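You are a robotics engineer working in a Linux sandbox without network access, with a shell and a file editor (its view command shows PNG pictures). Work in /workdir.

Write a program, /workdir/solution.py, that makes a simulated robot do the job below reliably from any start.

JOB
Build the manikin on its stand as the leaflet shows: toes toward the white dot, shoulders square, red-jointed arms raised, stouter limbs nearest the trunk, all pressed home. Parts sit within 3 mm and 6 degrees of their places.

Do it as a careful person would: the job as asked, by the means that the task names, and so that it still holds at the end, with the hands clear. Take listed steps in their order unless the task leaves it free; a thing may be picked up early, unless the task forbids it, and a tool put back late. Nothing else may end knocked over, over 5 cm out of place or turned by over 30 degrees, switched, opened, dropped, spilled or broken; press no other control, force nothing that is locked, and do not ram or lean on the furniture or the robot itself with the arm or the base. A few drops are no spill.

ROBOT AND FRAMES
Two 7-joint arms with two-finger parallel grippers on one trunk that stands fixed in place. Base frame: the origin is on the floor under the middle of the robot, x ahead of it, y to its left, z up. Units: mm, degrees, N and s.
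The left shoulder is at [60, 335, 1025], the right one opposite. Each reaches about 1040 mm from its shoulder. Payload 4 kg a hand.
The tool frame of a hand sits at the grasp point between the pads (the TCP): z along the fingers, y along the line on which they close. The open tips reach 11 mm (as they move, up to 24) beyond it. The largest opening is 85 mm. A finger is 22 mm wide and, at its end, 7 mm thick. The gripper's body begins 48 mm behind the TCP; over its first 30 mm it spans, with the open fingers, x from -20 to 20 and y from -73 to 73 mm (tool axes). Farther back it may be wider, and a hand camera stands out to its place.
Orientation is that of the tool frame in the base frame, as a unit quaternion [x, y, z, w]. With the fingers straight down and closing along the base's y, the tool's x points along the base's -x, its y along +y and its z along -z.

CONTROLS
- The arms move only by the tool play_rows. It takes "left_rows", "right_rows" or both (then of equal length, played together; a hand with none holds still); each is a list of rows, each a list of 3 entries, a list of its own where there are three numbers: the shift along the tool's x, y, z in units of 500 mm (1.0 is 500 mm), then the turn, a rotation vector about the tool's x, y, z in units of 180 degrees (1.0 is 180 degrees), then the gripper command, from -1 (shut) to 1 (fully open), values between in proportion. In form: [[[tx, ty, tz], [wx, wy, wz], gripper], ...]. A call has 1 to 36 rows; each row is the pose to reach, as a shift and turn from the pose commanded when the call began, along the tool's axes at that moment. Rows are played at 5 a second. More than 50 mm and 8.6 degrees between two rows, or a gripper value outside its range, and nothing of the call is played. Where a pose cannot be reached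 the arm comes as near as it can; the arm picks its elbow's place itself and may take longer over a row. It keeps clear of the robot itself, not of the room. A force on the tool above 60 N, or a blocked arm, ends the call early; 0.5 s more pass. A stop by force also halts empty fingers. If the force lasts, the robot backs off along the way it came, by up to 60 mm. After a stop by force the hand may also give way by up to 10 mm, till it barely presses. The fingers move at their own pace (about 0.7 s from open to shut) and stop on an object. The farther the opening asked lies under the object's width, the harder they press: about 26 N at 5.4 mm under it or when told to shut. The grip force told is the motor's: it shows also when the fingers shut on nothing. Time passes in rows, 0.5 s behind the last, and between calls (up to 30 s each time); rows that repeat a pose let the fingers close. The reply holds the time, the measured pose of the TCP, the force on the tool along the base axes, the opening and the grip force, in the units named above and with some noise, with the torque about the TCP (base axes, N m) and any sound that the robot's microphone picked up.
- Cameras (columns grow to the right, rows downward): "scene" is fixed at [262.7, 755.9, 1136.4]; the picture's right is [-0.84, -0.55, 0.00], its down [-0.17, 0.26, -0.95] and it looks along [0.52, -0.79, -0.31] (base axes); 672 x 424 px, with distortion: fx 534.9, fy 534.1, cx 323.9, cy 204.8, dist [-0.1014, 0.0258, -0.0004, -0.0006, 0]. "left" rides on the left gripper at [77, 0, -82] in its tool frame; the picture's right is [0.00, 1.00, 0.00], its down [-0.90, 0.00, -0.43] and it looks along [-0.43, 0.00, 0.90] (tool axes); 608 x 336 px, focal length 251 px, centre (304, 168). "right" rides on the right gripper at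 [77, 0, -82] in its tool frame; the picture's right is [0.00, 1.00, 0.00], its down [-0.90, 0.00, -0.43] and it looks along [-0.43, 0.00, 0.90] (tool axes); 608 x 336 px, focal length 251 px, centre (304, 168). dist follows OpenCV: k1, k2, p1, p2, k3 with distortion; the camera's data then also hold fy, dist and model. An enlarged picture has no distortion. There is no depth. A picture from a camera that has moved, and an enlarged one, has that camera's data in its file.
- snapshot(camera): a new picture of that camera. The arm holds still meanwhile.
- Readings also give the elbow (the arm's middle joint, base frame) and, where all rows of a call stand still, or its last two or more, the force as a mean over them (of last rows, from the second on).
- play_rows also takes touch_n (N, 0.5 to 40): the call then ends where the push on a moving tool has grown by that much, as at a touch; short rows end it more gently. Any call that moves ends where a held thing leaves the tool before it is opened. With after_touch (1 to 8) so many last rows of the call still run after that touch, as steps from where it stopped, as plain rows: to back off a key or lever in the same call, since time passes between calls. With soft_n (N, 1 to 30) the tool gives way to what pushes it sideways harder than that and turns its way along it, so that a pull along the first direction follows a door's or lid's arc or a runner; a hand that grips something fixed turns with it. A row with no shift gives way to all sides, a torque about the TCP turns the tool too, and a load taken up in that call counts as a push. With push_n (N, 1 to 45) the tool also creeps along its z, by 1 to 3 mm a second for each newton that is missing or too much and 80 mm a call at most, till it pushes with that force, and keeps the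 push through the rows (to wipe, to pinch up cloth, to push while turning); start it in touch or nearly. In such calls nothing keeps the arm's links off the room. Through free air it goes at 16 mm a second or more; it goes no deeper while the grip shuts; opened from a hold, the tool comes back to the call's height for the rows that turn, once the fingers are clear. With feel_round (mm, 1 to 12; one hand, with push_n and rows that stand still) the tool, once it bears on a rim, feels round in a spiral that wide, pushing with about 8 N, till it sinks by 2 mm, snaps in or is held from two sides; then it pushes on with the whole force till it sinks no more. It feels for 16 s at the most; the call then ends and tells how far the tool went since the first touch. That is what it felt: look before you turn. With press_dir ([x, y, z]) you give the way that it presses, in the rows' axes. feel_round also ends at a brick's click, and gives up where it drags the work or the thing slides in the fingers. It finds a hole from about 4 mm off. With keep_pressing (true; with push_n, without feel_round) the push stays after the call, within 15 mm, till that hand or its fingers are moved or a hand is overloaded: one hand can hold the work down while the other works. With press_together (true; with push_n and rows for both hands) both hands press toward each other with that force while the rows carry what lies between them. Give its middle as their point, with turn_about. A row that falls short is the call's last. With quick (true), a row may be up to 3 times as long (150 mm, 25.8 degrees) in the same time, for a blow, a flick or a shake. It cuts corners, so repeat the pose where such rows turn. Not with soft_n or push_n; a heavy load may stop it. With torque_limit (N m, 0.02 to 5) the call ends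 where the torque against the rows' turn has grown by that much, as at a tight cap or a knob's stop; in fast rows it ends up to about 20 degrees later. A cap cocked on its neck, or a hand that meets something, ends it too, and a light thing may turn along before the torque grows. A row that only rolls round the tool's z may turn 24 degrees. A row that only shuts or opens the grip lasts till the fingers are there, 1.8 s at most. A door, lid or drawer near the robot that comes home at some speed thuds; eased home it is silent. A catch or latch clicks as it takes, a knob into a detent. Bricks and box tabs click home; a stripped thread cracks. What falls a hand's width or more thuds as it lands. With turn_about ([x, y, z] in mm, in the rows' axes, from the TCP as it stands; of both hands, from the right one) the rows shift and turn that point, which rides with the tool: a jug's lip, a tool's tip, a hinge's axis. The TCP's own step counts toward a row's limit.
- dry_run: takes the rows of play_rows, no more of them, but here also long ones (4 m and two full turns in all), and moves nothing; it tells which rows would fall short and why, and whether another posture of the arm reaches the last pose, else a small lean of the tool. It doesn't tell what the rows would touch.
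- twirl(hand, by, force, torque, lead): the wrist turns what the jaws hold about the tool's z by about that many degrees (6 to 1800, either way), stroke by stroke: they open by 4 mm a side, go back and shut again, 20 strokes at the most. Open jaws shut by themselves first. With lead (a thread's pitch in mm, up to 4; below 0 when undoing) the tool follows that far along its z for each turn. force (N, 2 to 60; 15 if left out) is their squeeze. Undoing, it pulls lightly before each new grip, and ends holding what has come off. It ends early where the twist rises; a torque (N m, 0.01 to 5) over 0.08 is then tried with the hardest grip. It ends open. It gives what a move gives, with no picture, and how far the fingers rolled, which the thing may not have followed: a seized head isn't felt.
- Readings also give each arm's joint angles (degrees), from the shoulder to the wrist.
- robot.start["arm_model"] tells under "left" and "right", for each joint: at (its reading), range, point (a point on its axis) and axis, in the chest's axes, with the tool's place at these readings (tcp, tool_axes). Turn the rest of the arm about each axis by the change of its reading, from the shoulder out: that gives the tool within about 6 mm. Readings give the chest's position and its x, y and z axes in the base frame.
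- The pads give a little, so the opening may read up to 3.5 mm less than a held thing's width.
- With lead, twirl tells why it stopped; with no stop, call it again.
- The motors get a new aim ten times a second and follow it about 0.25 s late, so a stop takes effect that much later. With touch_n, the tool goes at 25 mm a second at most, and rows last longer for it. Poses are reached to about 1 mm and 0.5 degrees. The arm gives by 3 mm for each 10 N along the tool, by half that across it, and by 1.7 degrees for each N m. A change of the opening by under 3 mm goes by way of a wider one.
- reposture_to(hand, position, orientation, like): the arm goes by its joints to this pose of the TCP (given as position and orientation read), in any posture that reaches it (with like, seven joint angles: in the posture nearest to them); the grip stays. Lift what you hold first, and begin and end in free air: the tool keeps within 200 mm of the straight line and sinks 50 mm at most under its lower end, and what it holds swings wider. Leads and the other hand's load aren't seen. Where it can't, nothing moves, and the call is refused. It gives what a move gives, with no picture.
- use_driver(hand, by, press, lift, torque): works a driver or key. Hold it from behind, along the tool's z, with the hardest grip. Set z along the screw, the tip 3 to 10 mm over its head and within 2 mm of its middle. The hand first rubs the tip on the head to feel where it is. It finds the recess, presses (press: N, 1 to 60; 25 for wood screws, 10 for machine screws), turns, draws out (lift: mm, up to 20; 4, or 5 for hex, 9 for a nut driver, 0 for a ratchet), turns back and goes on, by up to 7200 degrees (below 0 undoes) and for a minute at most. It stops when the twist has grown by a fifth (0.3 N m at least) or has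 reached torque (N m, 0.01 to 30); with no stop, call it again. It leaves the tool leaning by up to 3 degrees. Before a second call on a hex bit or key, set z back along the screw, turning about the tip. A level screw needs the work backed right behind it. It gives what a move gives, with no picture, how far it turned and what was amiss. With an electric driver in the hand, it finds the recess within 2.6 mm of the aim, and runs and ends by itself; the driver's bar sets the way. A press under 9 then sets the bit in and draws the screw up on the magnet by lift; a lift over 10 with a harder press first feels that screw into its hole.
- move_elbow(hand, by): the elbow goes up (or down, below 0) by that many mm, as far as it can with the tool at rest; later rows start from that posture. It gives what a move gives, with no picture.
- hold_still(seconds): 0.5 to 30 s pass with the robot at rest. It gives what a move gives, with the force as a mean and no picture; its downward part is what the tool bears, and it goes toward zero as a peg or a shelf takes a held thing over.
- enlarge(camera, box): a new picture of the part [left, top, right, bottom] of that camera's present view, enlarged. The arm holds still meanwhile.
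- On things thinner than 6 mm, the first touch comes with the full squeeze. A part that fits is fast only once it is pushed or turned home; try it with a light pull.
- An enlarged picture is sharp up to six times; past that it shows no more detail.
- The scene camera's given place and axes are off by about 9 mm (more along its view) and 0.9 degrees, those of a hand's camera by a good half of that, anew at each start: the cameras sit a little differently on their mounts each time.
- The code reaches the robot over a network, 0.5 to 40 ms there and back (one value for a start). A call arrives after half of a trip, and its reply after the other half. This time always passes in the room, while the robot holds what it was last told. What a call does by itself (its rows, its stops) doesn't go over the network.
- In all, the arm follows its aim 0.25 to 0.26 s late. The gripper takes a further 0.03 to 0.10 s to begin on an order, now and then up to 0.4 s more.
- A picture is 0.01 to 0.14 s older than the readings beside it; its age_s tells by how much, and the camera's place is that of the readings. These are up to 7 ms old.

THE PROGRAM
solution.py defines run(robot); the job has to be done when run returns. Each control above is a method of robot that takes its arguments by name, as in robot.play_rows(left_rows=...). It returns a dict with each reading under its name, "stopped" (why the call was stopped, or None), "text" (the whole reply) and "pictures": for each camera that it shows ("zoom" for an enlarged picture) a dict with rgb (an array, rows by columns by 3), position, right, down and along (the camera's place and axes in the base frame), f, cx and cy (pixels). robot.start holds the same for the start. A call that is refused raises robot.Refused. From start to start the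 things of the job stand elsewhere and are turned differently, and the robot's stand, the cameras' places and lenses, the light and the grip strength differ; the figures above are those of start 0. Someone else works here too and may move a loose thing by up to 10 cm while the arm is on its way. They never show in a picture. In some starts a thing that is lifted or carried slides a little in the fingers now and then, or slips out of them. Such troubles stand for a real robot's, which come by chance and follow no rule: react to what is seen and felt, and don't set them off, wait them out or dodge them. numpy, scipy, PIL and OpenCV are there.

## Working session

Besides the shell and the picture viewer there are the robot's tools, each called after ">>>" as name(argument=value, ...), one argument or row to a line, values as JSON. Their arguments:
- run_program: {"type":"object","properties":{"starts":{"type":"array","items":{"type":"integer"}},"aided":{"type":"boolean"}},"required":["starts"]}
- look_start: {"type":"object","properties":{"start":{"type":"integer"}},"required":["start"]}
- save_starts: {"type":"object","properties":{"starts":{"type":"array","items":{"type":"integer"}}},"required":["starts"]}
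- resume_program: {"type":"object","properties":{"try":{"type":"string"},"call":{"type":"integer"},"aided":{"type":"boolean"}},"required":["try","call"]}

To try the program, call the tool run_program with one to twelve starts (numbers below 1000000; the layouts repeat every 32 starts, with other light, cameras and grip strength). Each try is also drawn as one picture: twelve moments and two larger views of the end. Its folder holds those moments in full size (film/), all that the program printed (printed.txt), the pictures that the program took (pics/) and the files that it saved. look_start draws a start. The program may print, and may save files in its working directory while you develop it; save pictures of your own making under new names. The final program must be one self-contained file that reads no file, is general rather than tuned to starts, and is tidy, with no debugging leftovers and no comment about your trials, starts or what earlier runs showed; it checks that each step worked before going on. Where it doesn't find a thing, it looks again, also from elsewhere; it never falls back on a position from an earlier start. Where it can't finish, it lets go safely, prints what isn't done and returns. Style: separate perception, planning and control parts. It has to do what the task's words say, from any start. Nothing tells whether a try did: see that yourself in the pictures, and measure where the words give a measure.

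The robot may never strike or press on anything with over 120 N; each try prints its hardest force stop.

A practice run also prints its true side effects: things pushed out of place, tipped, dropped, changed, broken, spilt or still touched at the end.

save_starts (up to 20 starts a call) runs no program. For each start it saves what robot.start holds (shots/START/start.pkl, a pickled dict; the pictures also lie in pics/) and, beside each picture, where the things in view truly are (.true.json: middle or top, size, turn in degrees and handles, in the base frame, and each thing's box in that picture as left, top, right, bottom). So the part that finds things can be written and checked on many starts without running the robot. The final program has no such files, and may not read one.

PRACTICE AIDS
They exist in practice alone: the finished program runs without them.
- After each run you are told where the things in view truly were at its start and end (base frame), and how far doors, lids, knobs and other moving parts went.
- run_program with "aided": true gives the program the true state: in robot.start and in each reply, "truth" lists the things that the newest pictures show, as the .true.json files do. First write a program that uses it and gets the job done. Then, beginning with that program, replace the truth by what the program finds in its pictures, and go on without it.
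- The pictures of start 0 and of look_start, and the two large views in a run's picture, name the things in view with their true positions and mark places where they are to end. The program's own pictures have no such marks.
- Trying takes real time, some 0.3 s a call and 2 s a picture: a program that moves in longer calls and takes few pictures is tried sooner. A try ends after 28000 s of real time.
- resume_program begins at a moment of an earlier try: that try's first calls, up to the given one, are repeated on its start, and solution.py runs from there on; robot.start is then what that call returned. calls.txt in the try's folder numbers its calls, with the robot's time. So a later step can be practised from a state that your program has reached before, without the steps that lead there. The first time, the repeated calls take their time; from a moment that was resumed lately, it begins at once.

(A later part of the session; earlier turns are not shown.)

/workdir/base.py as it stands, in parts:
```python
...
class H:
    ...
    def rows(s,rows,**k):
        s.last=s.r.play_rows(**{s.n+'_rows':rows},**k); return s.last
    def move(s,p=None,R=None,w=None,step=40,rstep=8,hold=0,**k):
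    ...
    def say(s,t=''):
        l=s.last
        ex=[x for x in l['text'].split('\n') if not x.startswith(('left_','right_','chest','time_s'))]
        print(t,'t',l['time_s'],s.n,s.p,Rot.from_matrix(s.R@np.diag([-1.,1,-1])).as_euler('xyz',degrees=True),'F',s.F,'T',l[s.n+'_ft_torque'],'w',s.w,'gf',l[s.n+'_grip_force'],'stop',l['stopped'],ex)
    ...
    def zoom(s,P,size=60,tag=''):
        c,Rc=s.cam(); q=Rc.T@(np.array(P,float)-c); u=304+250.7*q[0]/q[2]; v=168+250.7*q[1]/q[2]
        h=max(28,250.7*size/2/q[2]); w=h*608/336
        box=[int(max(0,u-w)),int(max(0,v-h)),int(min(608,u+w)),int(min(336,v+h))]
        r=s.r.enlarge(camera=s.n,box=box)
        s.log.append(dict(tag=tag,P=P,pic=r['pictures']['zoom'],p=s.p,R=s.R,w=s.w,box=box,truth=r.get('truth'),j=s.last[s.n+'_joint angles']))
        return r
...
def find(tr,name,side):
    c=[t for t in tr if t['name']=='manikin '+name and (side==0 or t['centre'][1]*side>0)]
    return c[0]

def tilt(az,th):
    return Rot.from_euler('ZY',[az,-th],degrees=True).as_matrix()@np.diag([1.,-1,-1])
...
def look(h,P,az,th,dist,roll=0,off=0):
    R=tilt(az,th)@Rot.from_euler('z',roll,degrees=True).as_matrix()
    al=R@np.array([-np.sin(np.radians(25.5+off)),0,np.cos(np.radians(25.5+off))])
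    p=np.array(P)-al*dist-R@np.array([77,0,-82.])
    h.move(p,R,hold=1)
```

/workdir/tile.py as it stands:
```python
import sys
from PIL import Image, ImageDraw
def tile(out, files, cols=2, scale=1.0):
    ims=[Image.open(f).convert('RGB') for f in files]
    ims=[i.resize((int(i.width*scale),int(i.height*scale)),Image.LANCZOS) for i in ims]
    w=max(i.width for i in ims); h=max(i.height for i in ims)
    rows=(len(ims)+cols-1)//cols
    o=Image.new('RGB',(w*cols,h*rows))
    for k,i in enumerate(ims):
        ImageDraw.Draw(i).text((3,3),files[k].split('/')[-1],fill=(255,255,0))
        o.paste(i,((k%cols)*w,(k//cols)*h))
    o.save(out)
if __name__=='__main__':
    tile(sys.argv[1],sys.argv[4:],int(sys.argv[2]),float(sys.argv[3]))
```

```bash
cd /workdir; python3 - <<'EOF'
import pickle,numpy as np
from scipy.spatial.transform import Rotation as Rot
np.set_printoptions(precision=2,suppress=True,linewidth=170)
log=pickle.load(open('runs/005_start0/log.pkl','rb'))
M=Rot.from_euler('xyz',[-25.5,0,90],degrees=True).as_matrix()
for l in log:
    p=l['pic'];Rc=np.array([p['right'],p['down'],p['along']]).T
    R=Rc@M.T
    print(l['tag'],p['position']-(l['p']+R@np.array([77,0,-82.])),Rot.from_matrix(R@l['R'].T).as_rotvec(degrees=True),l['p'],p['age_s'])
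for s in range(20):
    st=pickle.load(open(f'/workdir/shots/{s}/start.pkl','rb'))
    o=[]
    for h in ('left','right'):
        p=st['pictures'][h]; R=Rot.from_quat(st[h+'_orientation']).as_matrix(); Rc=np.array([p['right'],p['down'],p['along']]).T
        o.append(p['position']-(st[h+'_position']+Rc@M.T@np.array([77,0,-82.])))
    print(s,o)
EOF
```

```text
mat [ 0.03 -0.17 -0.25] [ 0.1  -0.03  0.06] [599.8 268.5 951.9] 0.083
stand [-0.24 -0.32 -0.23] [ 0.05  0.06 -0.13] [715.6  -4.9 841.3] 0.08
stand [-0.03 -0.49 -0.14] [0.06 0.02 0.01] [693.    5.9 817.6] 0.1
stand [-0.26 -0.77 -0.29] [ 0.16  0.03 -0.  ] [724.7  37.4 815.5] 0.097
stand [-0.02  0.09 -0.25] [ 0.09 -0.01  0.  ] [685.8 -44.9 816.7] 0.094
stand [ 0.23 -0.5  -0.21] [ 0.06 -0.03  0.04] [696.1  -5.9 827.5] 0.091
stand [-0.16 -0.62 -0.2 ] [ 0.09 -0.01 -0.02] [703.3   7.8 826.4] 0.078
stand [-0.1  -0.11 -0.4 ] [ 0.11 -0.02  0.15] [664.8  17.3 922.6] 0.075
stand [-0.08 -0.36 -0.15] [ 0.08 -0.01 -0.01] [664.2  16.1 827.2] 0.095
stand [ 0.09 -0.33 -0.39] [ 0.06 -0.06 -0.09] [680.5  12.4 777.9] 0.069
 [ 0.09 -0.33 -0.39] [ 0.06 -0.06 -0.09] [680.5  12.4 777.9] 0.089
 [ 0.08 -0.34 -0.21] [ 0.08 -0.05  0.03] [598.7 271.9 949.8] 0.089
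 [ 0.09 -0.35 -0.2 ] [ 0.08 -0.05  0.03] [598.7 271.9 949.8] 0.086
mat [-0.75  0.55 -1.09] [ 0.16 -0.04 -0.05] [ 599.1 -271.5  950.1] 0.083
stand [-0.62  0.67 -1.24] [ 0.11  0.05 -0.03] [715.7 -52.6 840.4] 0.089
stand [-0.47  0.83 -1.37] [ 0.02  0.   -0.06] [691.7 -66.4 818.7] 0.067
stand [-0.57  1.04 -0.96] [ 0.12  0.   -0.11] [ 726.  -102.1  817.6] 0.07
stand [-0.33  0.53 -0.84] [ 0.17 -0.06  0.  ] [685.1 -17.4 815.7] 0.071
stand [-0.48  0.79 -0.86] [ 0.07  0.02 -0.03] [702.2 -70.4 827.8] 0.077
stand [-0.64  0.57 -1.3 ] [ 0.11 -0.02  0.01] [696.9 -55.2 826.7] 0.075
stand [-0.57  0.8  -1.19] [ 0.11  0.04 -0.03] [664.9 -80.1 921.1] 0.071
stand [-0.42  1.11 -0.9 ] [0.09 0.   0.01] [665.2 -81.1 797.5] 0.082
stand [-0.75  0.79 -1.23] [-0.01  0.    0.02] [678.9 -71.2 779. ] 0.075
 [-0.76  0.78 -1.33] [-0.01  0.    0.02] [678.9 -71.2 779. ] 0.095
0 [array([-0.3 , -0.38, -0.7 ]), array([-0.76,  0.58, -1.17])]
1 [array([ 0.71, -0.11, -0.28]), array([-0.38, -0.93, -1.37])]
2 [array([ 0.21, -0.64, -0.01]), array([-0.4 , -0.11, -1.01])]
3 [array([-0.41, -0.41, -0.51]), array([-0.24,  0.49, -1.44])]
4 [array([ 0.26,  0.5 , -0.44]), array([ 1.  , -0.07, -1.4 ])]
5 [array([-0.26,  0.1 , -0.57]), array([ 0.14,  1.21, -0.98])]
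6 [array([ 0.26, -0.31, -0.24]), array([-0.52, -0.48, -1.22])]
7 [array([ 0.23,  0.65, -0.58]), array([ 0.98,  0.06, -0.93])]
8 [array([ 0.22,  0.61, -0.58]), array([ 0.41, -0.32, -0.99])]
9 [array([-0.16,  0.27, -0.55]), array([-1.55,  0.99, -1.83])]
10 [array([-0.59,  0.09, -0.37]), array([ 0.15,  0.72, -1.04])]
11 [array([-0.56, -0.16, -0.44]), array([-0.25,  0.43, -1.25])]
12 [array([-0.37, -0.56, -0.56]), array([-0.56, -0.19, -1.17])]
13 [array([-0.36, -0.21, -0.35]), array([-0.42,  0.32, -0.93])]
14 [array([ 0.1 ,  0.42, -0.41]), array([ 0.64,  0.19, -1.48])]
15 [array([ 0.73, -0.11, -0.46]), array([ 0.08, -0.82, -1.42])]
16 [array([-0.29, -0.11,  0.02]), array([-0.36,  0.3 , -0.77])]
17 [array([ 0.2 ,  0.4 , -0.51]), array([ 0.34,  0.78, -1.07])]
18 [array([-0.41, -0.22, -0.8 ]), array([ 0.32, -0.77, -1.19])]
19 [array([ 0.26,  0.26, -0.33]), array([ 0.41,  0.01, -0.89])]
```

```bash
cd /workdir; cat >> base.py <<'EOF'
from scipy.optimize import least_squares
class Kin:
    def __init__(s,start,n):
        m=start['arm_model'][n]; s.at=np.array(m['at']); s.rng=np.array(m['range']); s.n=n
        A=np.array(start['chest axes']).T; c=np.array(start['chest position'])
        s.pt=np.array(m['point'])@A.T+c; s.ax=np.array(m['axis'])@A.T; s.ax/=np.linalg.norm(s.ax,axis=1)[:,None]
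        s.tcp=A@m['tcp']+c; s.Rt=A@np.array(m['tool_axes']).T
    def fk(s,q):
        Rs=Rot.from_rotvec(s.ax*np.radians(q-s.at)[:,None]).as_matrix()
        R=np.eye(3); t=np.zeros(3); P=[]
        for i in range(7):
            P.append(R@s.pt[i]+t)
            t=t+R@(s.pt[i]-Rs[i]@s.pt[i]); R=R@Rs[i]
        return R@s.tcp+t,R@s.Rt,P
    def ik(s,p,R,sw,q0):
        sg=1 if s.n=='left' else -1
        def f(q):
            a,B,P=s.fk(q)
            u=P[5]-P[1]; u/=np.linalg.norm(u); up=np.array([0,0,1.])-u*u[2]; up/=np.linalg.norm(up); out=np.cross(up,u)*sg
            e=P[3]-P[1]
            return np.r_[a-p,Rot.from_matrix(B@R.T).as_rotvec(degrees=True)*3,(np.degrees(np.arctan2(e@out,e@up))-sw)*.1]
        r=least_squares(f,np.clip(q0,s.rng[:,0]+1,s.rng[:,1]-1),bounds=s.rng.T)
        return r.x,np.abs(r.fun).max()
EOF
python3 - <<'EOF'
exec(open('/workdir/base.py').read())
np.set_printoptions(precision=0,suppress=True,linewidth=170)
st=pickle.load(open('/workdir/shots/0/start.pkl','rb'))
for n,s in (('left',1),('right',-1)):
  K=Kin(st,n)
  for sw in (0,45):
    q=np.array([-30,50,-45,90,40,30,-30.])
    for p,az,th in [([600,270,950],0,40),([650,200,775],0,40),([770,380,790],0,40),([770,380,790],-30,40),([750,0,790],-26,40),([750,0,790],-60,40),([750,0,790],20,40),([750,0,1030],-26,40),([774,-56,1050],-26,40),([774,-56,1050],-55,40),([774,-56,1050],10,40)]:
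        p=np.array(p)*[1,s,1]
        q2,e=K.ik(p,tilt(az*s,th),sw,q); P=K.fk(q2)[2]
        print(n,sw,p,az,th,q2,round(e,1),P[3],round(np.linalg.norm(P[5]-P[1])))
EOF
```

```text
left 0 [600 270 950] 0 40 [ 11.  19.   1. 119.  71.   6. -78.] 0.0 [ 196.  309. 1422.] 383
left 0 [650 200 775] 0 40 [  19.   47.    1.  114.  150.   22. -167.] 0.0 [ 354.  233. 1309.] 412
left 0 [770 380 790] 0 40 [ -10.   52.   -7.   92.  175.    4. -167.] 0.6 [ 387.  391. 1282.] 514
left 0 [770 380 790] -30 40 [-15.  56.   1.  82. -70.  30. 105.] 0.0 [ 395.  425. 1261.] 558
left 0 [750   0 790] -26 40 [ 26.  57.   1.  80. -22.   3.  22.] 0.0 [ 378.  181. 1257.] 566
left 0 [750   0 790] -60 40 [ 15.  61.   1.  68. -58.  34.  90.] 0.0 [ 417.  237. 1227.] 611
left 0 [750   0 790] 20 40 [ 39.  65.   1.  59.  49.  44. -91.] 0.0 [ 360.   95. 1203.] 641
left 0 [ 750    0 1030] -26 40 [26. 39.  1. 67. -2. 34.  2.] 0.0 [ 299.  220. 1353.] 616
left 0 [ 774  -56 1050] -26 40 [30. 45.  2. 50.  1. 44. -4.] 0.0 [ 324.  186. 1320.] 667
left 0 [ 774  -56 1050] -55 40 [ 21.  51.   2.  40. -27.  58.  43.] 0.0 [ 366.  219. 1291.] 692
left 0 [ 774  -56 1050] 10 40 [ 39.  57.   3.  26.  28.  70. -52.] 0.0 [ 337.  108. 1251.] 717
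left 45 [600 270 950] 0 40 [-39.  42. -75. 118.  96.  49. -90.] 0.0 [ 270.  511. 1341.] 386
left 45 [650 200 775] 0 40 [ -15.   63.  -52.  112.  125.   53. -116.] 0.0 [ 417.  431. 1223.] 415
left 45 [770 380 790] 0 40 [-33.  65. -50.  91. 111.  31. -78.] 0.0 [ 373.  544. 1207.] 516
left 45 [770 380 790] -30 40 [-40.  67. -49.  81.  40.  18.  21.] 0.0 [ 351.  584. 1191.] 561
left 45 [750   0 790] -26 40 [  1.  68. -49.  79. 100.  32. -69.] 0.0 [ 448.  327. 1188.] 568
left 45 [750   0 790] -60 40 [ -5.  71. -47.  67.  28.  25.  33.] 0.0 [ 454.  373. 1167.] 613
left 45 [750   0 790] 20 40 [  21.   73.  -47.   58.   93.   68. -101.] 0.0 [ 437.  193. 1150.] 643
left 45 [ 750    0 1030] -26 40 [  1.  50. -57.  66.  62.  48. -35.] 0.0 [ 380.  335. 1298.] 618
left 45 [ 774  -56 1050] -26 40 [ 11.  54. -53.  49.  58.  55. -28.] 0.0 [ 391.  270. 1277.] 668
left 45 [ 774  -56 1050] -55 40 [  7.  57. -50.  39.  26.  57.  23.] 0.0 [ 409.  294. 1257.] 693
left 45 [ 774  -56 1050] 10 40 [ 31.  62. -46.  25.  75.  79. -59.] 0.0 [ 379.  146. 1228.] 718
right 0 [ 600 -270  950] 0 40 [ 11.  19.   1. 119.  70.   6. -78.] 0.0 [ 196. -309. 1422.] 383
right 0 [ 650 -200  775] 0 40 [  19.   47.    1.  114.  150.   22. -166.] 0.0 [ 354. -234. 1309.] 413
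right 0 [ 770 -380  790] 0 40 [ -10.   52.   -7.   92.  175.    4. -167.] 0.6 [ 387. -391. 1282.] 514
right 0 [ 770 -380  790] -30 40 [-15.  56.   1.  82. -70.  30. 105.] 0.0 [ 395. -425. 1261.] 558
right 0 [750   0 790] -26 40 [ 26.  57.   1.  80. -22.   3.  21.] 0.0 [ 378. -181. 1257.] 566
right 0 [750   0 790] -60 40 [ 15.  61.   1.  68. -58.  34.  90.] 0.0 [ 417. -237. 1227.] 611
right 0 [750   0 790] 20 40 [ 39.  65.   1.  59.  49.  44. -91.] 0.0 [ 360.  -95. 1203.] 642
right 0 [ 750    0 1030] -26 40 [26. 39.  1. 67. -2. 34.  2.] 0.0 [ 299. -220. 1353.] 616
right 0 [ 774   56 1050] -26 40 [30. 46.  2. 50.  1. 44. -4.] 0.0 [ 324. -186. 1319.] 667
right 0 [ 774   56 1050] -55 40 [ 21.  51.   2.  40. -28.  58.  43.] 0.0 [ 366. -219. 1291.] 692
right 0 [ 774   56 1050] 10 40 [ 40.  58.   3.  26.  28.  71. -52.] 0.0 [ 337. -108. 1250.] 717
right 45 [ 600 -270  950] 0 40 [-39.  42. -75. 118.  96.  49. -90.] 0.0 [ 270. -511. 1341.] 386
right 45 [ 650 -200  775] 0 40 [ -14.   63.  -52.  112.  125.   53. -116.] 0.0 [ 417. -431. 1223.] 416
right 45 [ 770 -380  790] 0 40 [-33.  65. -50.  91. 111.  31. -78.] 0.0 [ 373. -544. 1207.] 516
right 45 [ 770 -380  790] -30 40 [-40.  67. -49.  81.  40.  18.  21.] 0.0 [ 351. -584. 1191.] 561
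right 45 [750   0 790] -26 40 [  2.  68. -49.  79. 100.  32. -69.] 0.0 [ 448. -327. 1188.] 568
right 45 [750   0 790] -60 40 [ -5.  71. -47.  67.  28.  25.  33.] 0.0 [ 453. -373. 1167.] 613
right 45 [750   0 790] 20 40 [  21.   73.  -47.   58.   93.   68. -101.] 0.0 [ 437. -192. 1150.] 643
right 45 [ 750    0 1030] -26 40 [  1.  50. -57.  66.  62.  48. -35.] 0.0 [ 380. -335. 1298.] 618
right 45 [ 774   56 1050] -26 40 [ 12.  54. -53.  49.  58.  55. -28.] 0.0 [ 391. -270. 1277.] 669
right 45 [ 774   56 1050] -55 40 [  7.  57. -50.  39.  26.  57.  23.] 0.0 [ 409. -294. 1257.] 693
right 45 [ 774   56 1050] 10 40 [ 31.  62. -46.  24.  74.  79. -59.] 0.0 [ 379. -145. 1227.] 718
```

```bash
cd /workdir; cat >> cal0.py <<'EOF'
x=s.x
rays=[[],[]]
for h,p,Rc,c in obs:
    im=cv2.GaussianBlur(p['rgb'][...,2].astype(float),(0,0),2.5); im2=im-cv2.GaussianBlur(im,(0,0),8)
    t=x[4+6*h:7+6*h]; w=x[7+6*h:10+6*h]; f=p['f']*(1+x[16+h])
    R=Rc@Rot.from_rotvec(w,degrees=True).as_matrix(); o=p['position']+Rc@t
    for j,sg in enumerate((1,-1)):
        P=np.array([765,-31,766])+Rot.from_euler('z',-111,degrees=True).apply([12.5*sg,6,0])
        q=R.T@(P-o); u=int(p['cx']+f*q[0]/q[2]); v=int(p['cy']+f*q[1]/q[2])
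        W=im2[v-35:v+35,u-35:u+35]; a,b=np.unravel_index(W.argmax(),W.shape)
        d=R@np.array([(u-35+b+.5-p['cx'])/f,(v-35+a+.5-p['cy'])/f,1]); rays[j].append((o,d/np.linalg.norm(d)))
for r in rays:
    A=sum(np.eye(3)-np.outer(d,d) for o,d in r); P=np.linalg.solve(A,sum((np.eye(3)-np.outer(d,d))@o for o,d in r))
    print(P,np.array([np.linalg.norm(np.cross(P-o,d)) for o,d in r]))
EOF
python3 cal0.py tcp | tail -2
```

```text
[765.987 -45.21  765.186] [0.455 0.372 0.292 0.272 0.189 0.075 0.525 0.26  0.123 0.3   0.549 0.228 0.447 0.609 0.193 0.033 0.388 0.446]
[774.938 -21.826 764.969] [0.312 0.277 0.19  0.286 0.164 0.136 0.656 0.166 0.161 0.111 0.491 0.099 0.356 0.8   0.363 0.162 0.442 0.318]
```

```bash
cd /workdir; cat >> base.py <<'EOF'
def repost(h,p,R,sw=40):
    K=Kin(h.r.start,h.n); q,e=K.ik(np.array(p,float),R,sw,np.array([-20,55,-55,95,90,40,-70.]))
    h.last=h.r.reposture_to(hand=h.n,position=list(map(float,p)),orientation=list(Rot.from_matrix(R).as_quat()),like=list(q)); h.say('repost'); print(q,h.J)
H.J=property(lambda s:np.array(s.last[s.n+'_joint angles']))
def goto(h,p,R=None,**k):
    h.move(p,R,hold=1,**k)
    if np.linalg.norm(h.p-p)>.3: h.move(p,R,hold=1)
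def vec(az): return np.array([np.cos(np.radians(az)),np.sin(np.radians(az)),0])
UP=np.array([0,0,1.])
def press(h,f,n=5,**k):
    d=h.R.T@[0,0,-1.]
    h.rows([[[0,0,0],[0,0,0],h.g]]*n,push_n=f,press_dir=list(d),**k)
EOF
cat base.py > solution.py; cat >> solution.py <<'EOF'
def run(robot):
    L=H(robot,'left'); Rr=H(robot,'right')
    repost(L,[600,270,950],tilt(0,40)); repost(Rr,[600,-270,950],tilt(0,40))
    pin=np.array([774.9,-21.8,758.])
    th=35; R=tilt(8,th)
    fp=np.array([665,202,749.])+vec(8)*8.5
    g=fp+vec(8)*(-4-4.5)+UP*27.2
    L.move(g-R[:,2]*60,R,w=30,hold=2); L.say(); print(L.J); L.zoom(fp,50)
    goto(L,g,R); L.say(); L.zoom(fp,50)
    L.move(w=0,hold=3); L.say('closed'); L.zoom(fp,50)
    off=L.R.T@(fp-L.p); Rg=L.R.T@Rot.from_euler('z',8,degrees=True).as_matrix()
    L.move(L.p+UP*80); L.say(); L.zoom(L.p+L.R@off,50)
    R=Rot.from_euler('z',-21,degrees=True).as_matrix()@Rg.T
    look(Rr,pin+UP*10,70,75,170); Rr.say(); print(Rr.J)
    L.move(pin+UP*70-R@off,R); print(L.J)
    goto(L,pin+UP*12-R@off,R); L.say('hover'); L.zoom(L.p+L.R@off,50); Rr.zoom(pin+UP*10,50)
    L.move(pin-UP*2-R@off,R,step=2,touch_n=3); L.say('touch'); print(L.p+L.R@off-pin); Rr.zoom(pin+UP*10,50)
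    for f in (5,10,15,20,28):
        press(L,f); L.say('press%d'%f); print(L.p+L.R@off-pin); Rr.zoom(pin+UP*10,50)
    L.move(w=19,hold=3); L.say('open')
    L.move(L.p-L.R[:,2]*50); L.say(); L.zoom(pin,50); r=Rr.zoom(pin+UP*10,50)
    print([t for t in r['truth'] if 'foot' in t['name'] or 'stand' in t['name']])
    pickle.dump(L.log+Rr.log,open('log.pkl','wb'))
EOF
```

```text
(no output)
```

>>> run_program(
  starts=[0],
  aided=true,
)

```text
start 0: the program ran to its end; ended at 51 s after 33 calls; force stops 0; side effects: mk foot1 is still touched; picture: runs/006_start0/film.png
truly, at the start (base frame, mm): manikin stand middle [765.0, -31.0, 753.0], turned -111.0 degrees; manikin hip block middle [745.0, 263.0, 764.0], turned -82.0 degrees; manikin foot middle [665.0, 202.0, 759.0], turned -82.0 degrees; manikin shin middle [757.0, 174.0, 775.0], turned -82.0 degrees; manikin thigh middle [733.0, 353.0, 779.0], turned -82.0 degrees; manikin foot middle [692.0, -207.0, 759.0], turned -95.0 degrees; manikin shin middle [778.0, -224.0, 775.0], turned -95.0 degrees; manikin thigh middle [762.0, -404.0, 779.0], turned -95.0 degrees; manikin waist ball middle [659.0, 302.0, 760.0], turned -82.0 degrees; manikin chest middle [770.0, -314.0, 772.0], turned -95.0 degrees; manikin head middle [686.0, -357.0, 767.0], turned -95.0 degrees; manikin upper arm middle [679.0, 154.0, 771.0], turned -82.0 degrees; manikin forearm middle [652.0, 352.0, 768.0], turned -82.0 degrees; manikin hand middle [665.0, 253.0, 762.0], turned -82.0 degrees; manikin upper arm middle [691.0, -307.0, 771.0], turned -95.0 degrees; manikin forearm middle [682.0, -407.0, 768.0], turned -95.0 degrees
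truly, at the end (base frame, mm): manikin stand middle [765.0, -31.0, 753.0], turned -111.0 degrees; manikin hip block middle [745.0, 263.0, 764.0], turned -82.0 degrees; manikin foot middle [768.0, -19.0, 768.0], turned -112.0 degrees; manikin shin middle [756.0, 174.0, 775.0], turned -82.0 degrees; manikin thigh middle [733.0, 352.0, 779.0], turned -82.0 degrees; manikin foot middle [692.0, -207.0, 759.0], turned -96.0 degrees; manikin shin middle [778.0, -224.0, 775.0], turned -95.0 degrees; manikin waist ball middle [659.0, 302.0, 760.0], turned -82.0 degrees; manikin chest middle [770.0, -314.0, 772.0], turned -95.0 degrees; manikin head middle [686.0, -357.0, 767.0], turned -95.0 degrees; manikin upper arm middle [678.0, 154.0, 771.0], turned -82.0 degrees; manikin forearm middle [652.0, 352.0, 768.0], turned -82.0 degrees; manikin hand middle [665.0, 253.0, 762.0], turned -82.0 degrees; manikin upper arm middle [691.0, -307.0, 771.0], turned -95.0 degrees; manikin forearm middle [682.0, -406.0, 768.0], turned -95.0 degrees; manikin hand middle [695.0, -257.0, 762.0], turned -95.0 degrees
 turn about the tool's z of: [230.0, -120.0]"]
touch t 39.9 left [767.  -18.3 793.3] [  0.07  35.22 158.49] F [0.1 0.1 0.9] T [-0.02, 0.0, 0.0] w 13.3 gf 25.8 stop stopped in row 5 (left hand): the force on the tool changed by as much as was asked; the commanded pose now lies on the row's line, as far along as the tool got ["left joints allow a turn about the tool's z of: [230.0, -120.0]", "stopped in row 5 (left hand): the force on the tool changed by as much as was asked; the commanded pose now lies on the row's line, as far along as the tool got"]
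[-0.39 -0.21  7.51]
press5 t 41.4 left [768.2 -18.7 787.5] [  0.17  35.35 158.52] F [ 2.5 -0.9  0.7] T [-0.03, -0.09, 0.04] w 13.3 gf 25.8 stop None ["left joints allow a turn about the tool's z of: [230.0, -120.0]"]
[ 0.85 -0.67  1.73]
press10 t 42.9 left [768.4 -19.2 785.5] [  0.09  35.7  158.47] F [-0.9  0.6  9.1] T [0.0, -0.02, -0.02] w 13.3 gf 26.2 stop None ["left joints allow a turn about the tool's z of: [230.0, -120.0]", 'heard: snap']
[ 1.22 -1.2  -0.21]
press15 t 44.5 left [768.5 -19.3 785.2] [  0.05  36.07 158.56] F [-3.5  1.7 15.2] T [0.0, -0.08, -0.01] w 13.3 gf 26.0 stop None ["left joints allow a turn about the tool's z of: [230.0, -120.0]"]
[ 1.5  -1.34 -0.46]
press20 t 46.0 left [768.7 -19.1 784. ] [  0.03  36.17 158.55] F [-3.8  1.9 19.3] T [0.06, -0.03, 0.01] w 13.3 gf 26.0 stop None ["left joints allow a turn about the tool's z of: [230.0, -120.0]"]
[ 1.75 -1.15 -1.64]
press28 t 47.5 left [768.6 -19.  783.9] [ -0.03  36.42 158.51] F [-8.8  5.4 28.2] T [0.08, 0.11, 0.04] w 13.3 gf 26.0 stop None ["left joints allow a turn about the tool's z of: [230.0, -120.0]"]
[ 1.77 -1.07 -1.71]
open t 49.9 left [767.9 -18.9 783.9] [  0.06  36.44 158.42] F [-0.2  0.5  0.1] T [0.0, 0.04, 0.01] w 18.8 gf 0.1 stop None ["left joints allow a turn about the tool's z of: [230.0, -120.0]", 'heard: pop']
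 t 50.9 left [739.6  -8.5 799. ] [  0.26  34.99 158.57] F [0.2 0.1 0.4] T [0.01, -0.02, 0.02] w 18.8 gf 0.1 stop None ["left joints allow a turn about the tool's z of: [230.0, -110.0]"]
[{'name': 'manikin stand', 'centre': [765.0, -31.0, 753.0], 'size': [110.0, 110.0, 26.0], 'yaw': -111.0, 'tilt': 0, 'foot_top_z': [740.0, 766.0]}, {'name': 'manikin foot', 'centre': [768.0, -19.0, 768.0], 'size': [13.0, 30.0, 21.0], 'yaw': -112.0, 'tilt': 0, 'foot_top_z': [758.0, 779.0]}, {'name': 'manikin foot', 'centre': [692.0, -207.0, 759.0], 'size': [13.0, 30.0, 21.0], 'yaw': -96.0, 'tilt': 0, 'foot_top_z': [749.0, 770.0]}]
```

```bash
cd /workdir; sed -e 's/"left joints allow[^"]*"//' runs/006_start0/printed.txt | cut -c1-220 | head -24; python3 tile.py v/a.png 3 0.75 runs/006_start0/pics/*_zoom.png
```

```text
repost t 12.5 left [600.4 270.2 950.2] [ -0.44  40.13 179.47] F [-0.3 -0.3 -0.5] T [0.0, -0.03, 0.04] w 85.2 gf 0.0 stop None []
[-37.22  38.53 -70.03 117.81  95.14  44.03 -90.3 ] [-36.   36.7 -67.2 117.9  94.8  41.5 -90.5]
repost t 24.8 right [ 600.1 -269.2  949.5] [   0.05   40.13 -179.86] F [-0.1  0.4  0.3] T [-0.02, 0.02, 0.03] w 85.2 gf 0.1 stop None []
[-37.06  38.54 -69.97 117.77  95.14  44.05 -90.35] [-36.   36.7 -67.2 118.   94.9  41.4 -90.9]
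 t 26.5 left [631.3 195.1 823.7] [   0.35   34.85 -171.6 ] F [-0.6  0.   0. ] T [-0.02, 0.02, -0.02] w 30.4 gf 0.1 stop None []
[ -12.4   54.9  -55.1  108.7  103.4   54.5 -109.7]
 t 28.6 left [664.2 202.3 776.8] [   0.07   35.12 -171.8 ] F [-1.4  0.6 -1.2] T [-0.02, 0.03, -0.02] w 30.4 gf 0.0 stop None []
closed t 30.3 left [665.1 202.8 776.8] [   0.17   35.12 -172.25] F [-0.1 -0.2  1.2] T [-0.02, 0.01, 0.0] w 13.3 gf 25.9 stop None []
 t 31.4 left [664.4 203.2 856.9] [   0.08   35.12 -172.16] F [ 0.7 -0.1  0.6] T [-0.05, 0.0, -0.05] w 13.3 gf 26.4 stop None []
 t 34.3 right [751.3 -89.7 787.4] [  -0.26   73.51 -110.63] F [-2.4 -1.8  7.2] T [-0.81, 0.31, -0.07] w 85.2 gf 0.1 stop None ["right joints allow a turn about the tool's z of: [130.0, -250.0]"]
[-28.8  92.4 -61.7  67.8 158.2 -31.6 -65. ]
[  4.   69.4 -62.8  64.1  85.4  51.3 -50.1]
hover t 38.3 left [767.1 -18.3 797.2] [ -0.08  35.09 158.32] F [ 0.1 -0.1  0. ] T [0.02, 0.0, -0.04] w 13.3 gf 26.2 stop None []
touch t 39.9 left [767.  -18.3 793.3] [  0.07  35.22 158.49] F [0.1 0.1 0.9] T [-0.02, 0.0, 0.0] w 13.3 gf 25.8 stop stopped in row 5 (left hand): the force on the tool changed by as much as was asked; the commanded pose
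[-0.39 -0.21  7.51]
press5 t 41.4 left [768.2 -18.7 787.5] [  0.17  35.35 158.52] F [ 2.5 -0.9  0.7] T [-0.03, -0.09, 0.04] w 13.3 gf 25.8 stop None []
[ 0.85 -0.67  1.73]
press10 t 42.9 left [768.4 -19.2 785.5] [  0.09  35.7  158.47] F [-0.9  0.6  9.1] T [0.0, -0.02, -0.02] w 13.3 gf 26.2 stop None [, 'heard: snap']
[ 1.22 -1.2  -0.21]
press15 t 44.5 left [768.5 -19.3 785.2] [  0.05  36.07 158.56] F [-3.5  1.7 15.2] T [0.0, -0.08, -0.01] w 13.3 gf 26.0 stop None []
[ 1.5  -1.34 -0.46]
press20 t 46.0 left [768.7 -19.1 784. ] [  0.03  36.17 158.55] F [-3.8  1.9 19.3] T [0.06, -0.03, 0.01] w 13.3 gf 26.0 stop None []
[ 1.75 -1.15 -1.64]
press28 t 47.5 left [768.6 -19.  783.9] [ -0.03  36.42 158.51] F [-8.8  5.4 28.2] T [0.08, 0.11, 0.04] w 13.3 gf 26.0 stop None []
```

View /workdir/v/a.png

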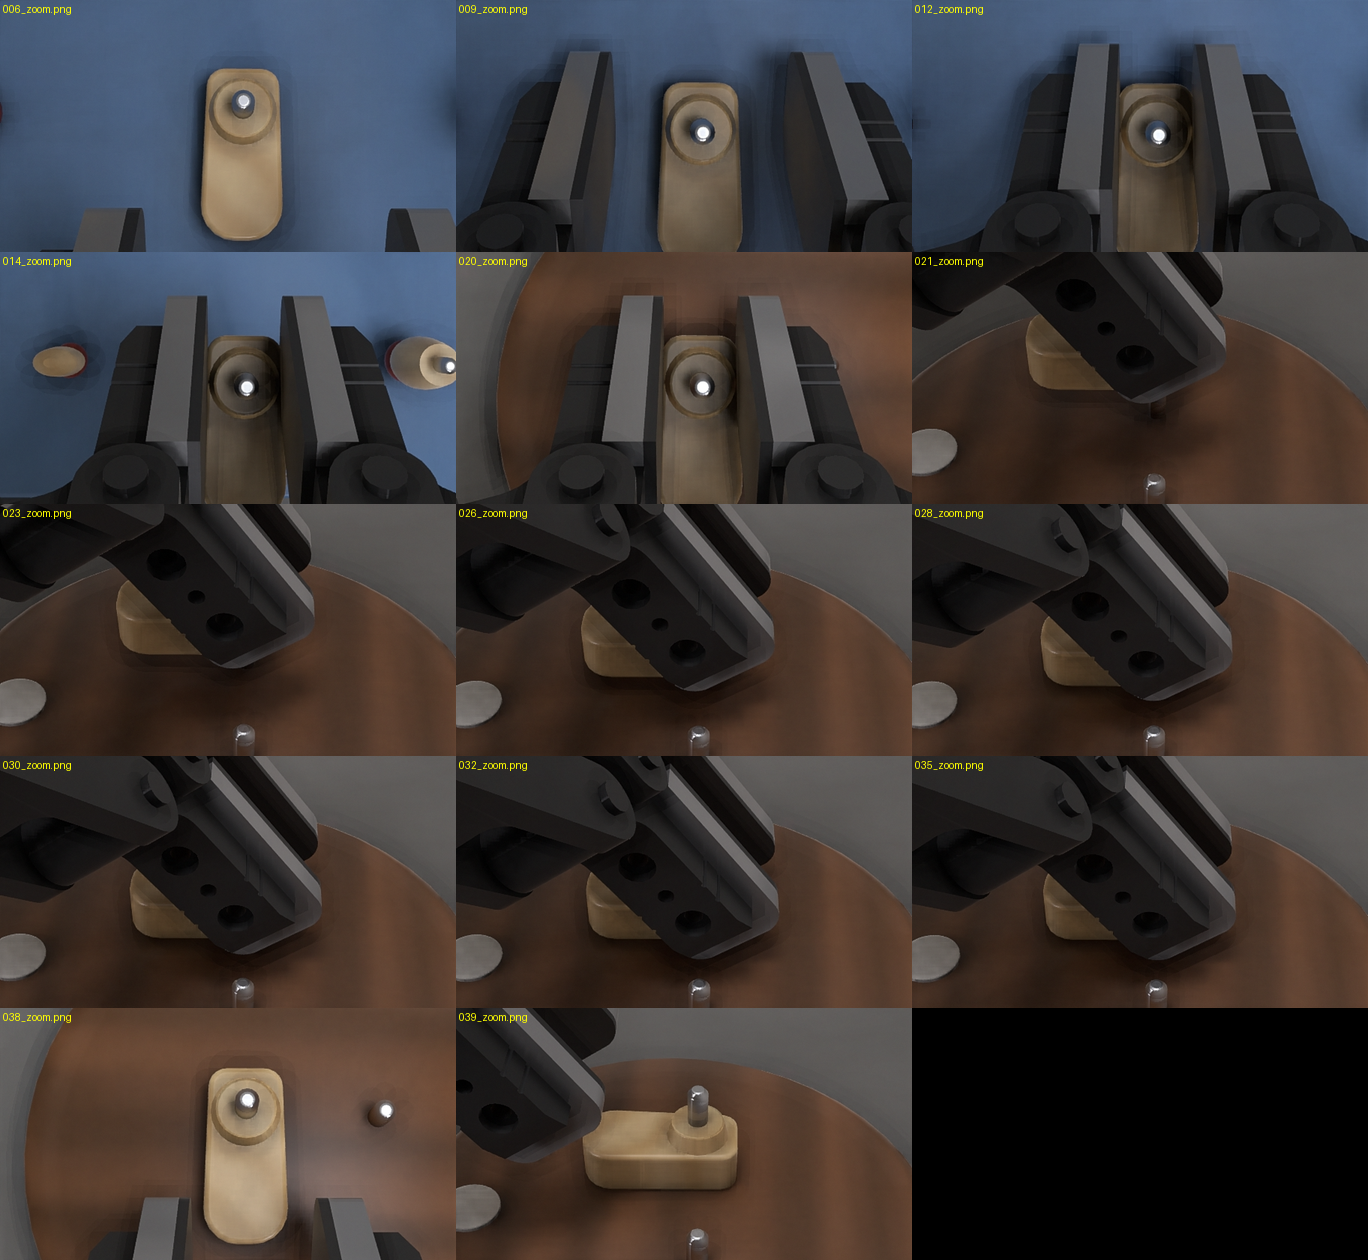

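```bash
cd /workdir; cat >> base.py <<'EOF'
def settle(h):
    h.last=h.r.hold_still(seconds=0.5)
def view(h,P,az,el,zt=835):
    th=min(90-el+15,66) if el<80 else 35
    R=tilt(az,th); o=R@np.array([77,0,-82.]); cz=zt+o[2]
    c=np.array(P,float)-vec(az)*(cz-P[2])/np.tan(np.radians(el)); c[2]=cz
    h.move(c-o,R,hold=2)
def scene_zoom(robot,P,size=70):
    p=robot.start['pictures']['scene']; q=np.array([p['right'],p['down'],p['along']])@(np.array(P)-p['position'])
    x=q[:2]/q[2]; r2=x@x; x=x*(1+p['dist'][0]*r2+p['dist'][1]*r2*r2); u=p['cx']+p['f']*x[0]; v=p['cy']+p['f']*x[1]
    h=max(35,p['f']*size/2/q[2]); w=h*672/424
    return robot.enlarge(camera='scene',box=[int(max(0,u-w)),int(max(0,v-h)),int(min(672,u+w)),int(min(424,v+h))])
EOF
cat base.py > solution.py; cat >> solution.py <<'EOF'
def run(robot):
    L=H(robot,'left'); Rr=H(robot,'right')
    tr=robot.start['truth']+[dict(name='manikin hand',centre=[695,-257,762.],yaw=-95)]
    st=np.array(find(tr,'stand',0)['centre']); st[2]=758
    sc=[]
    for t in tr:
        r=scene_zoom(robot,t['centre']); sc.append(dict(tag=t['name'][8:],P=t['centre'],pic=r['pictures']['zoom'],hand='scene'))
    for h,s in ((L,1),(Rr,-1)):
        repost(h,[600,s*270,950],tilt(0,40)); 
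        for az,th,d,ro,off in [(-26,35,200,0,0),(-26,65,230,0,0),(-60,55,220,0,0),(10,55,220,0,0),(-26,50,230,40,0),(-26,50,230,-40,0),(-26,50,330,0,0),(-26,40,170,0,15),(-26,40,260,0,-20),(0,40,200,0,0)]:
            look(h,st,az*s,th,d,ro,off); settle(h); h.say(); print(h.J)
            h.zoom(st,110,'stand')
        h.move([600,s*270,950],tilt(0,40))
        for az,el in ((-25*s,35),(25*s,45),(0,88)):
            for t in sorted(tr,key=lambda t:t['centre'][1]):
                P=np.array(t['centre'])
                if P[1]*s<100: continue
                view(h,P,az,el); h.zoom(P,t.get('size',[0,0,30])[2]+10,t['name'][8:])
        h.move([600,s*270,950],tilt(0,40))
        for l in h.log: l['hand']=h.n
    pickle.dump(L.log+Rr.log+sc,open('log.pkl','wb'))
EOF
```

```text
(no output)
```

>>> run_program(
  starts=[0],
  aided=true,
)

```text
start 0: the program ran to its end; ended at 167 s after 179 calls; force stops 0; side effects: none; picture: runs/007_start0/film.png
truly, at the start (base frame, mm): manikin stand middle [765.0, -31.0, 753.0], turned -111.0 degrees; manikin hip block middle [745.0, 263.0, 764.0], turned -82.0 degrees; manikin foot middle [665.0, 202.0, 759.0], turned -82.0 degrees; manikin shin middle [757.0, 174.0, 775.0], turned -82.0 degrees; manikin thigh middle [733.0, 353.0, 779.0], turned -82.0 degrees; manikin foot middle [692.0, -207.0, 759.0], turned -95.0 degrees; manikin shin middle [778.0, -224.0, 775.0], turned -95.0 degrees; manikin thigh middle [762.0, -404.0, 779.0], turned -95.0 degrees; manikin waist ball middle [659.0, 302.0, 760.0], turned -82.0 degrees; manikin chest middle [770.0, -314.0, 772.0], turned -95.0 degrees; manikin head middle [686.0, -357.0, 767.0], turned -95.0 degrees; manikin upper arm middle [679.0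, 154.0, 771.0], turned -82.0 degrees; manikin forearm middle [652.0, 352.0, 768.0], turned -82.0 degrees; manikin hand middle [665.0, 253.0, 762.0], turned -82.0 degrees; manikin upper arm middle [691.0, -307.0, 771.0], turned -95.0 degrees; manikin forearm middle [682.0, -407.0, 768.0], turned -95.0 degrees
truly, at the end (base frame, mm): manikin stand middle [765.0, -31.0, 753.0], turned -111.0 degrees; manikin hip block middle [745.0, 263.0, 764.0], turned -82.0 degrees; manikin foot middle [665.0, 202.0, 759.0], turned -82.0 degrees; manikin shin middle [757.0, 174.0, 775.0], turned -82.0 degrees; manikin thigh middle [733.0, 353.0, 779.0], turned -82.0 degrees; manikin foot middle [692.0, -207.0, 759.0], turned -95.0 degrees; manikin shin middle [778.0, -224.0, 775.0], turned -95.0 degrees; manikin thigh middle [762.0, -404.0, 779.0], turned -95.0 degrees; manikin waist ball middle [659.0, 302.0, 760.0], turned -82.0 degrees; manikin chest middle [770.0, -314.0, 772.0], turned -95.0 degrees; manikin head middle [686.0, -357.0, 767.0], turned -95.0 degrees; manikin upper arm middle [679.0, 154.0, 771.0], turned -82.0 degrees; manikin forearm middle [652.0, 352.0, 768.0], turned -82.0 degrees; manikin hand middle [665.0, 253.0, 762.0], turned -82.0 degrees; manikin upper arm middle [691.0, -307.0, 771.0], turned -95.0 degrees; manikin forearm middle [682.0, -407.0, 768.0], turned -95.0 degrees
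None []
[-12.5  56.3 -72.  104.9 115.3  48.5 -86.5]
 t 39.3 left [761.4 -29.1 815.9] [ -0.04  40.36 153.75] F [1.3 0.5 0. ] T [0.02, 0.0, -0.01] w 85.2 gf 0.0 stop None []
[  0.6  73.9 -64.2  73.2 102.3  44.3 -60.3]
 t 41.8 left [625.5  36.8 861.7] [  0.12  39.87 154.22] F [-0.1  0.   0.6] T [0.0, 0.0, 0.02] w 85.2 gf 0.2 stop None []
[-10.7  61.2 -68.4 105.5 110.2  49.6 -83.4]
 t 44.3 left [709.5 -34.1 839. ] [  -0.23   39.88 -179.96] F [0.5 0.1 0.2] T [0.02, 0.0, 0.0] w 85.2 gf 0.1 stop None []
[ 12.3  69.4 -61.4  74.8 103.8  66.5 -93.1]
repost t 97.8 right [ 599.5 -269.8  950.3] [   0.14   40.13 -179.95] F [0.3 0.7 1.1] T [-0.02, 0.01, -0.01] w 85.2 gf 0.0 stop None []
[-37.06  38.54 -69.97 117.77  95.14  44.05 -90.35] [-35.9  36.5 -67.  118.   94.8  41.3 -91.1]
 t 100.9 right [723.2 -49.3 844.3] [  -0.22   34.79 -154.04] F [-0.4 -0.3 -1.2] T [0.01, -0.01, 0.01] w 85.2 gf 0.1 stop None []
[ -7.6  64.3 -61.4  83.   88.5  42.7 -54.2]
 t 104.1 right [669.4 -79.5 831.4] [   0.06   64.93 -154.07] F [-0.3 -0.5 -0.1] T [0.01, 0.01, 0.0] w 85.2 gf 0.0 stop None []
[-22.6  86.4 -70.8 117.5 166.4  64.  -99.5]
 t 107.3 right [ 722.4 -105.   838.7] [   0.26   55.23 -119.73] F [-0.6  0.6  0.2] T [0.02, -0.01, 0.01] w 85.2 gf 0.1 stop None []
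[-23.   64.7 -43.8  86.6 136.5 -16.9 -70.5]
 t 111.3 right [680.8 -17.2 838.8] [  0.03  54.73 170.07] F [-0.2  0.1  0.1] T [0.0, -0.01, 0.0] w 85.2 gf 0.1 stop None []
[  10.6   75.8  -66.8   90.8  126.8   88.6 -117.1]
 t 114.0 right [693.4 -80.7 851.2] [-37.56  36.22 153.36] F [0.  0.1 0.4] T [0.02, 0.04, 0.03] w 85.2 gf 0.1 stop None []
[ -21.4   79.4  -80.4  105.6  132.1   57.  -117. ]
 t 117.8 right [682.6 -55.5 852.3] [  37.28   35.84 -101.5 ] F [-0.3 -0.1 -0.7] T [0.0, 0.0, -0.03] w 85.2 gf 0.1 stop None []
[-12.   61.8 -58.2 105.7 133.1  40.8 -60. ]
 t 120.7 right [655.2 -86.  945.5] [   0.07   50.17 -153.67] F [0.  0.1 0.6] T [0.0, 0.02, 0.01] w 85.2 gf 0.0 stop None []
[-22.8  55.9 -74.2 109.9 117.3  44.5 -84.3]
 t 123.4 right [758.2 -35.1 814. ] [   0.25   40.13 -154.09] F [ 0.  -0.1  0. ] T [0.02, 0.03, -0.01] w 85.2 gf 0.0 stop None []
[ -7.   71.8 -63.2  80.5 103.6  41.4 -61.4]
 t 126.0 right [629.7 -98.1 864.1] [  -0.46   40.04 -154.58] F [ 0.6  0.3 -0.5] T [0.01, 0.03, 0.01] w 85.2 gf 0.1 stop None []
[-19.8  59.8 -68.9 109.8 111.   45.1 -80.6]
 t 128.7 right [706.3 -28.1 837.8] [   0.29   39.88 -179.53] F [ 0.1 -0.4  0.7] T [0.01, 0.02, 0.03] w 85.2 gf 0.2 stop None []
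[  3.9  66.9 -61.8  84.7 106.1  64.  -95.7]
```

```bash
cd /workdir; python3 - <<'EOF'
import pickle,numpy as np,cv2
log=pickle.load(open('runs/007_start0/log.pkl','rb'))
def sheet(L,out,cols,w=230):
    T=[]
    for l in L:
        im=l['pic']['rgb']; h,W=im.shape[:2]; c=im[:,W//2-int(h*.4):W//2+int(h*.4)]
        if l['tag']=='chest': c=im[:,W//2-int(h*.7):W//2+int(h*.7)]
        c=cv2.resize(c,(w,int(w*c.shape[0]/c.shape[1])),interpolation=cv2.INTER_AREA); t=np.zeros((int(w*1.26),w,3),np.uint8); t[:c.shape[0]]=c[:t.shape[0]]; T.append(t)
    while len(T)%cols: T.append(T[0]*0)
    cv2.imwrite(out,np.vstack([np.hstack(T[i:i+cols]) for i in range(0,len(T),cols)])[...,::-1])
L=[l for l in log if l['hand']=='left' and l['tag']!='stand']
sheet(L,'v/a.png',8,180)
L=[l for l in log if l['hand']=='right' and l['tag'] in('chest','head','hand')]
sheet(L,'v/b.png',3,380)
EOF
```

```text
(no output)
```

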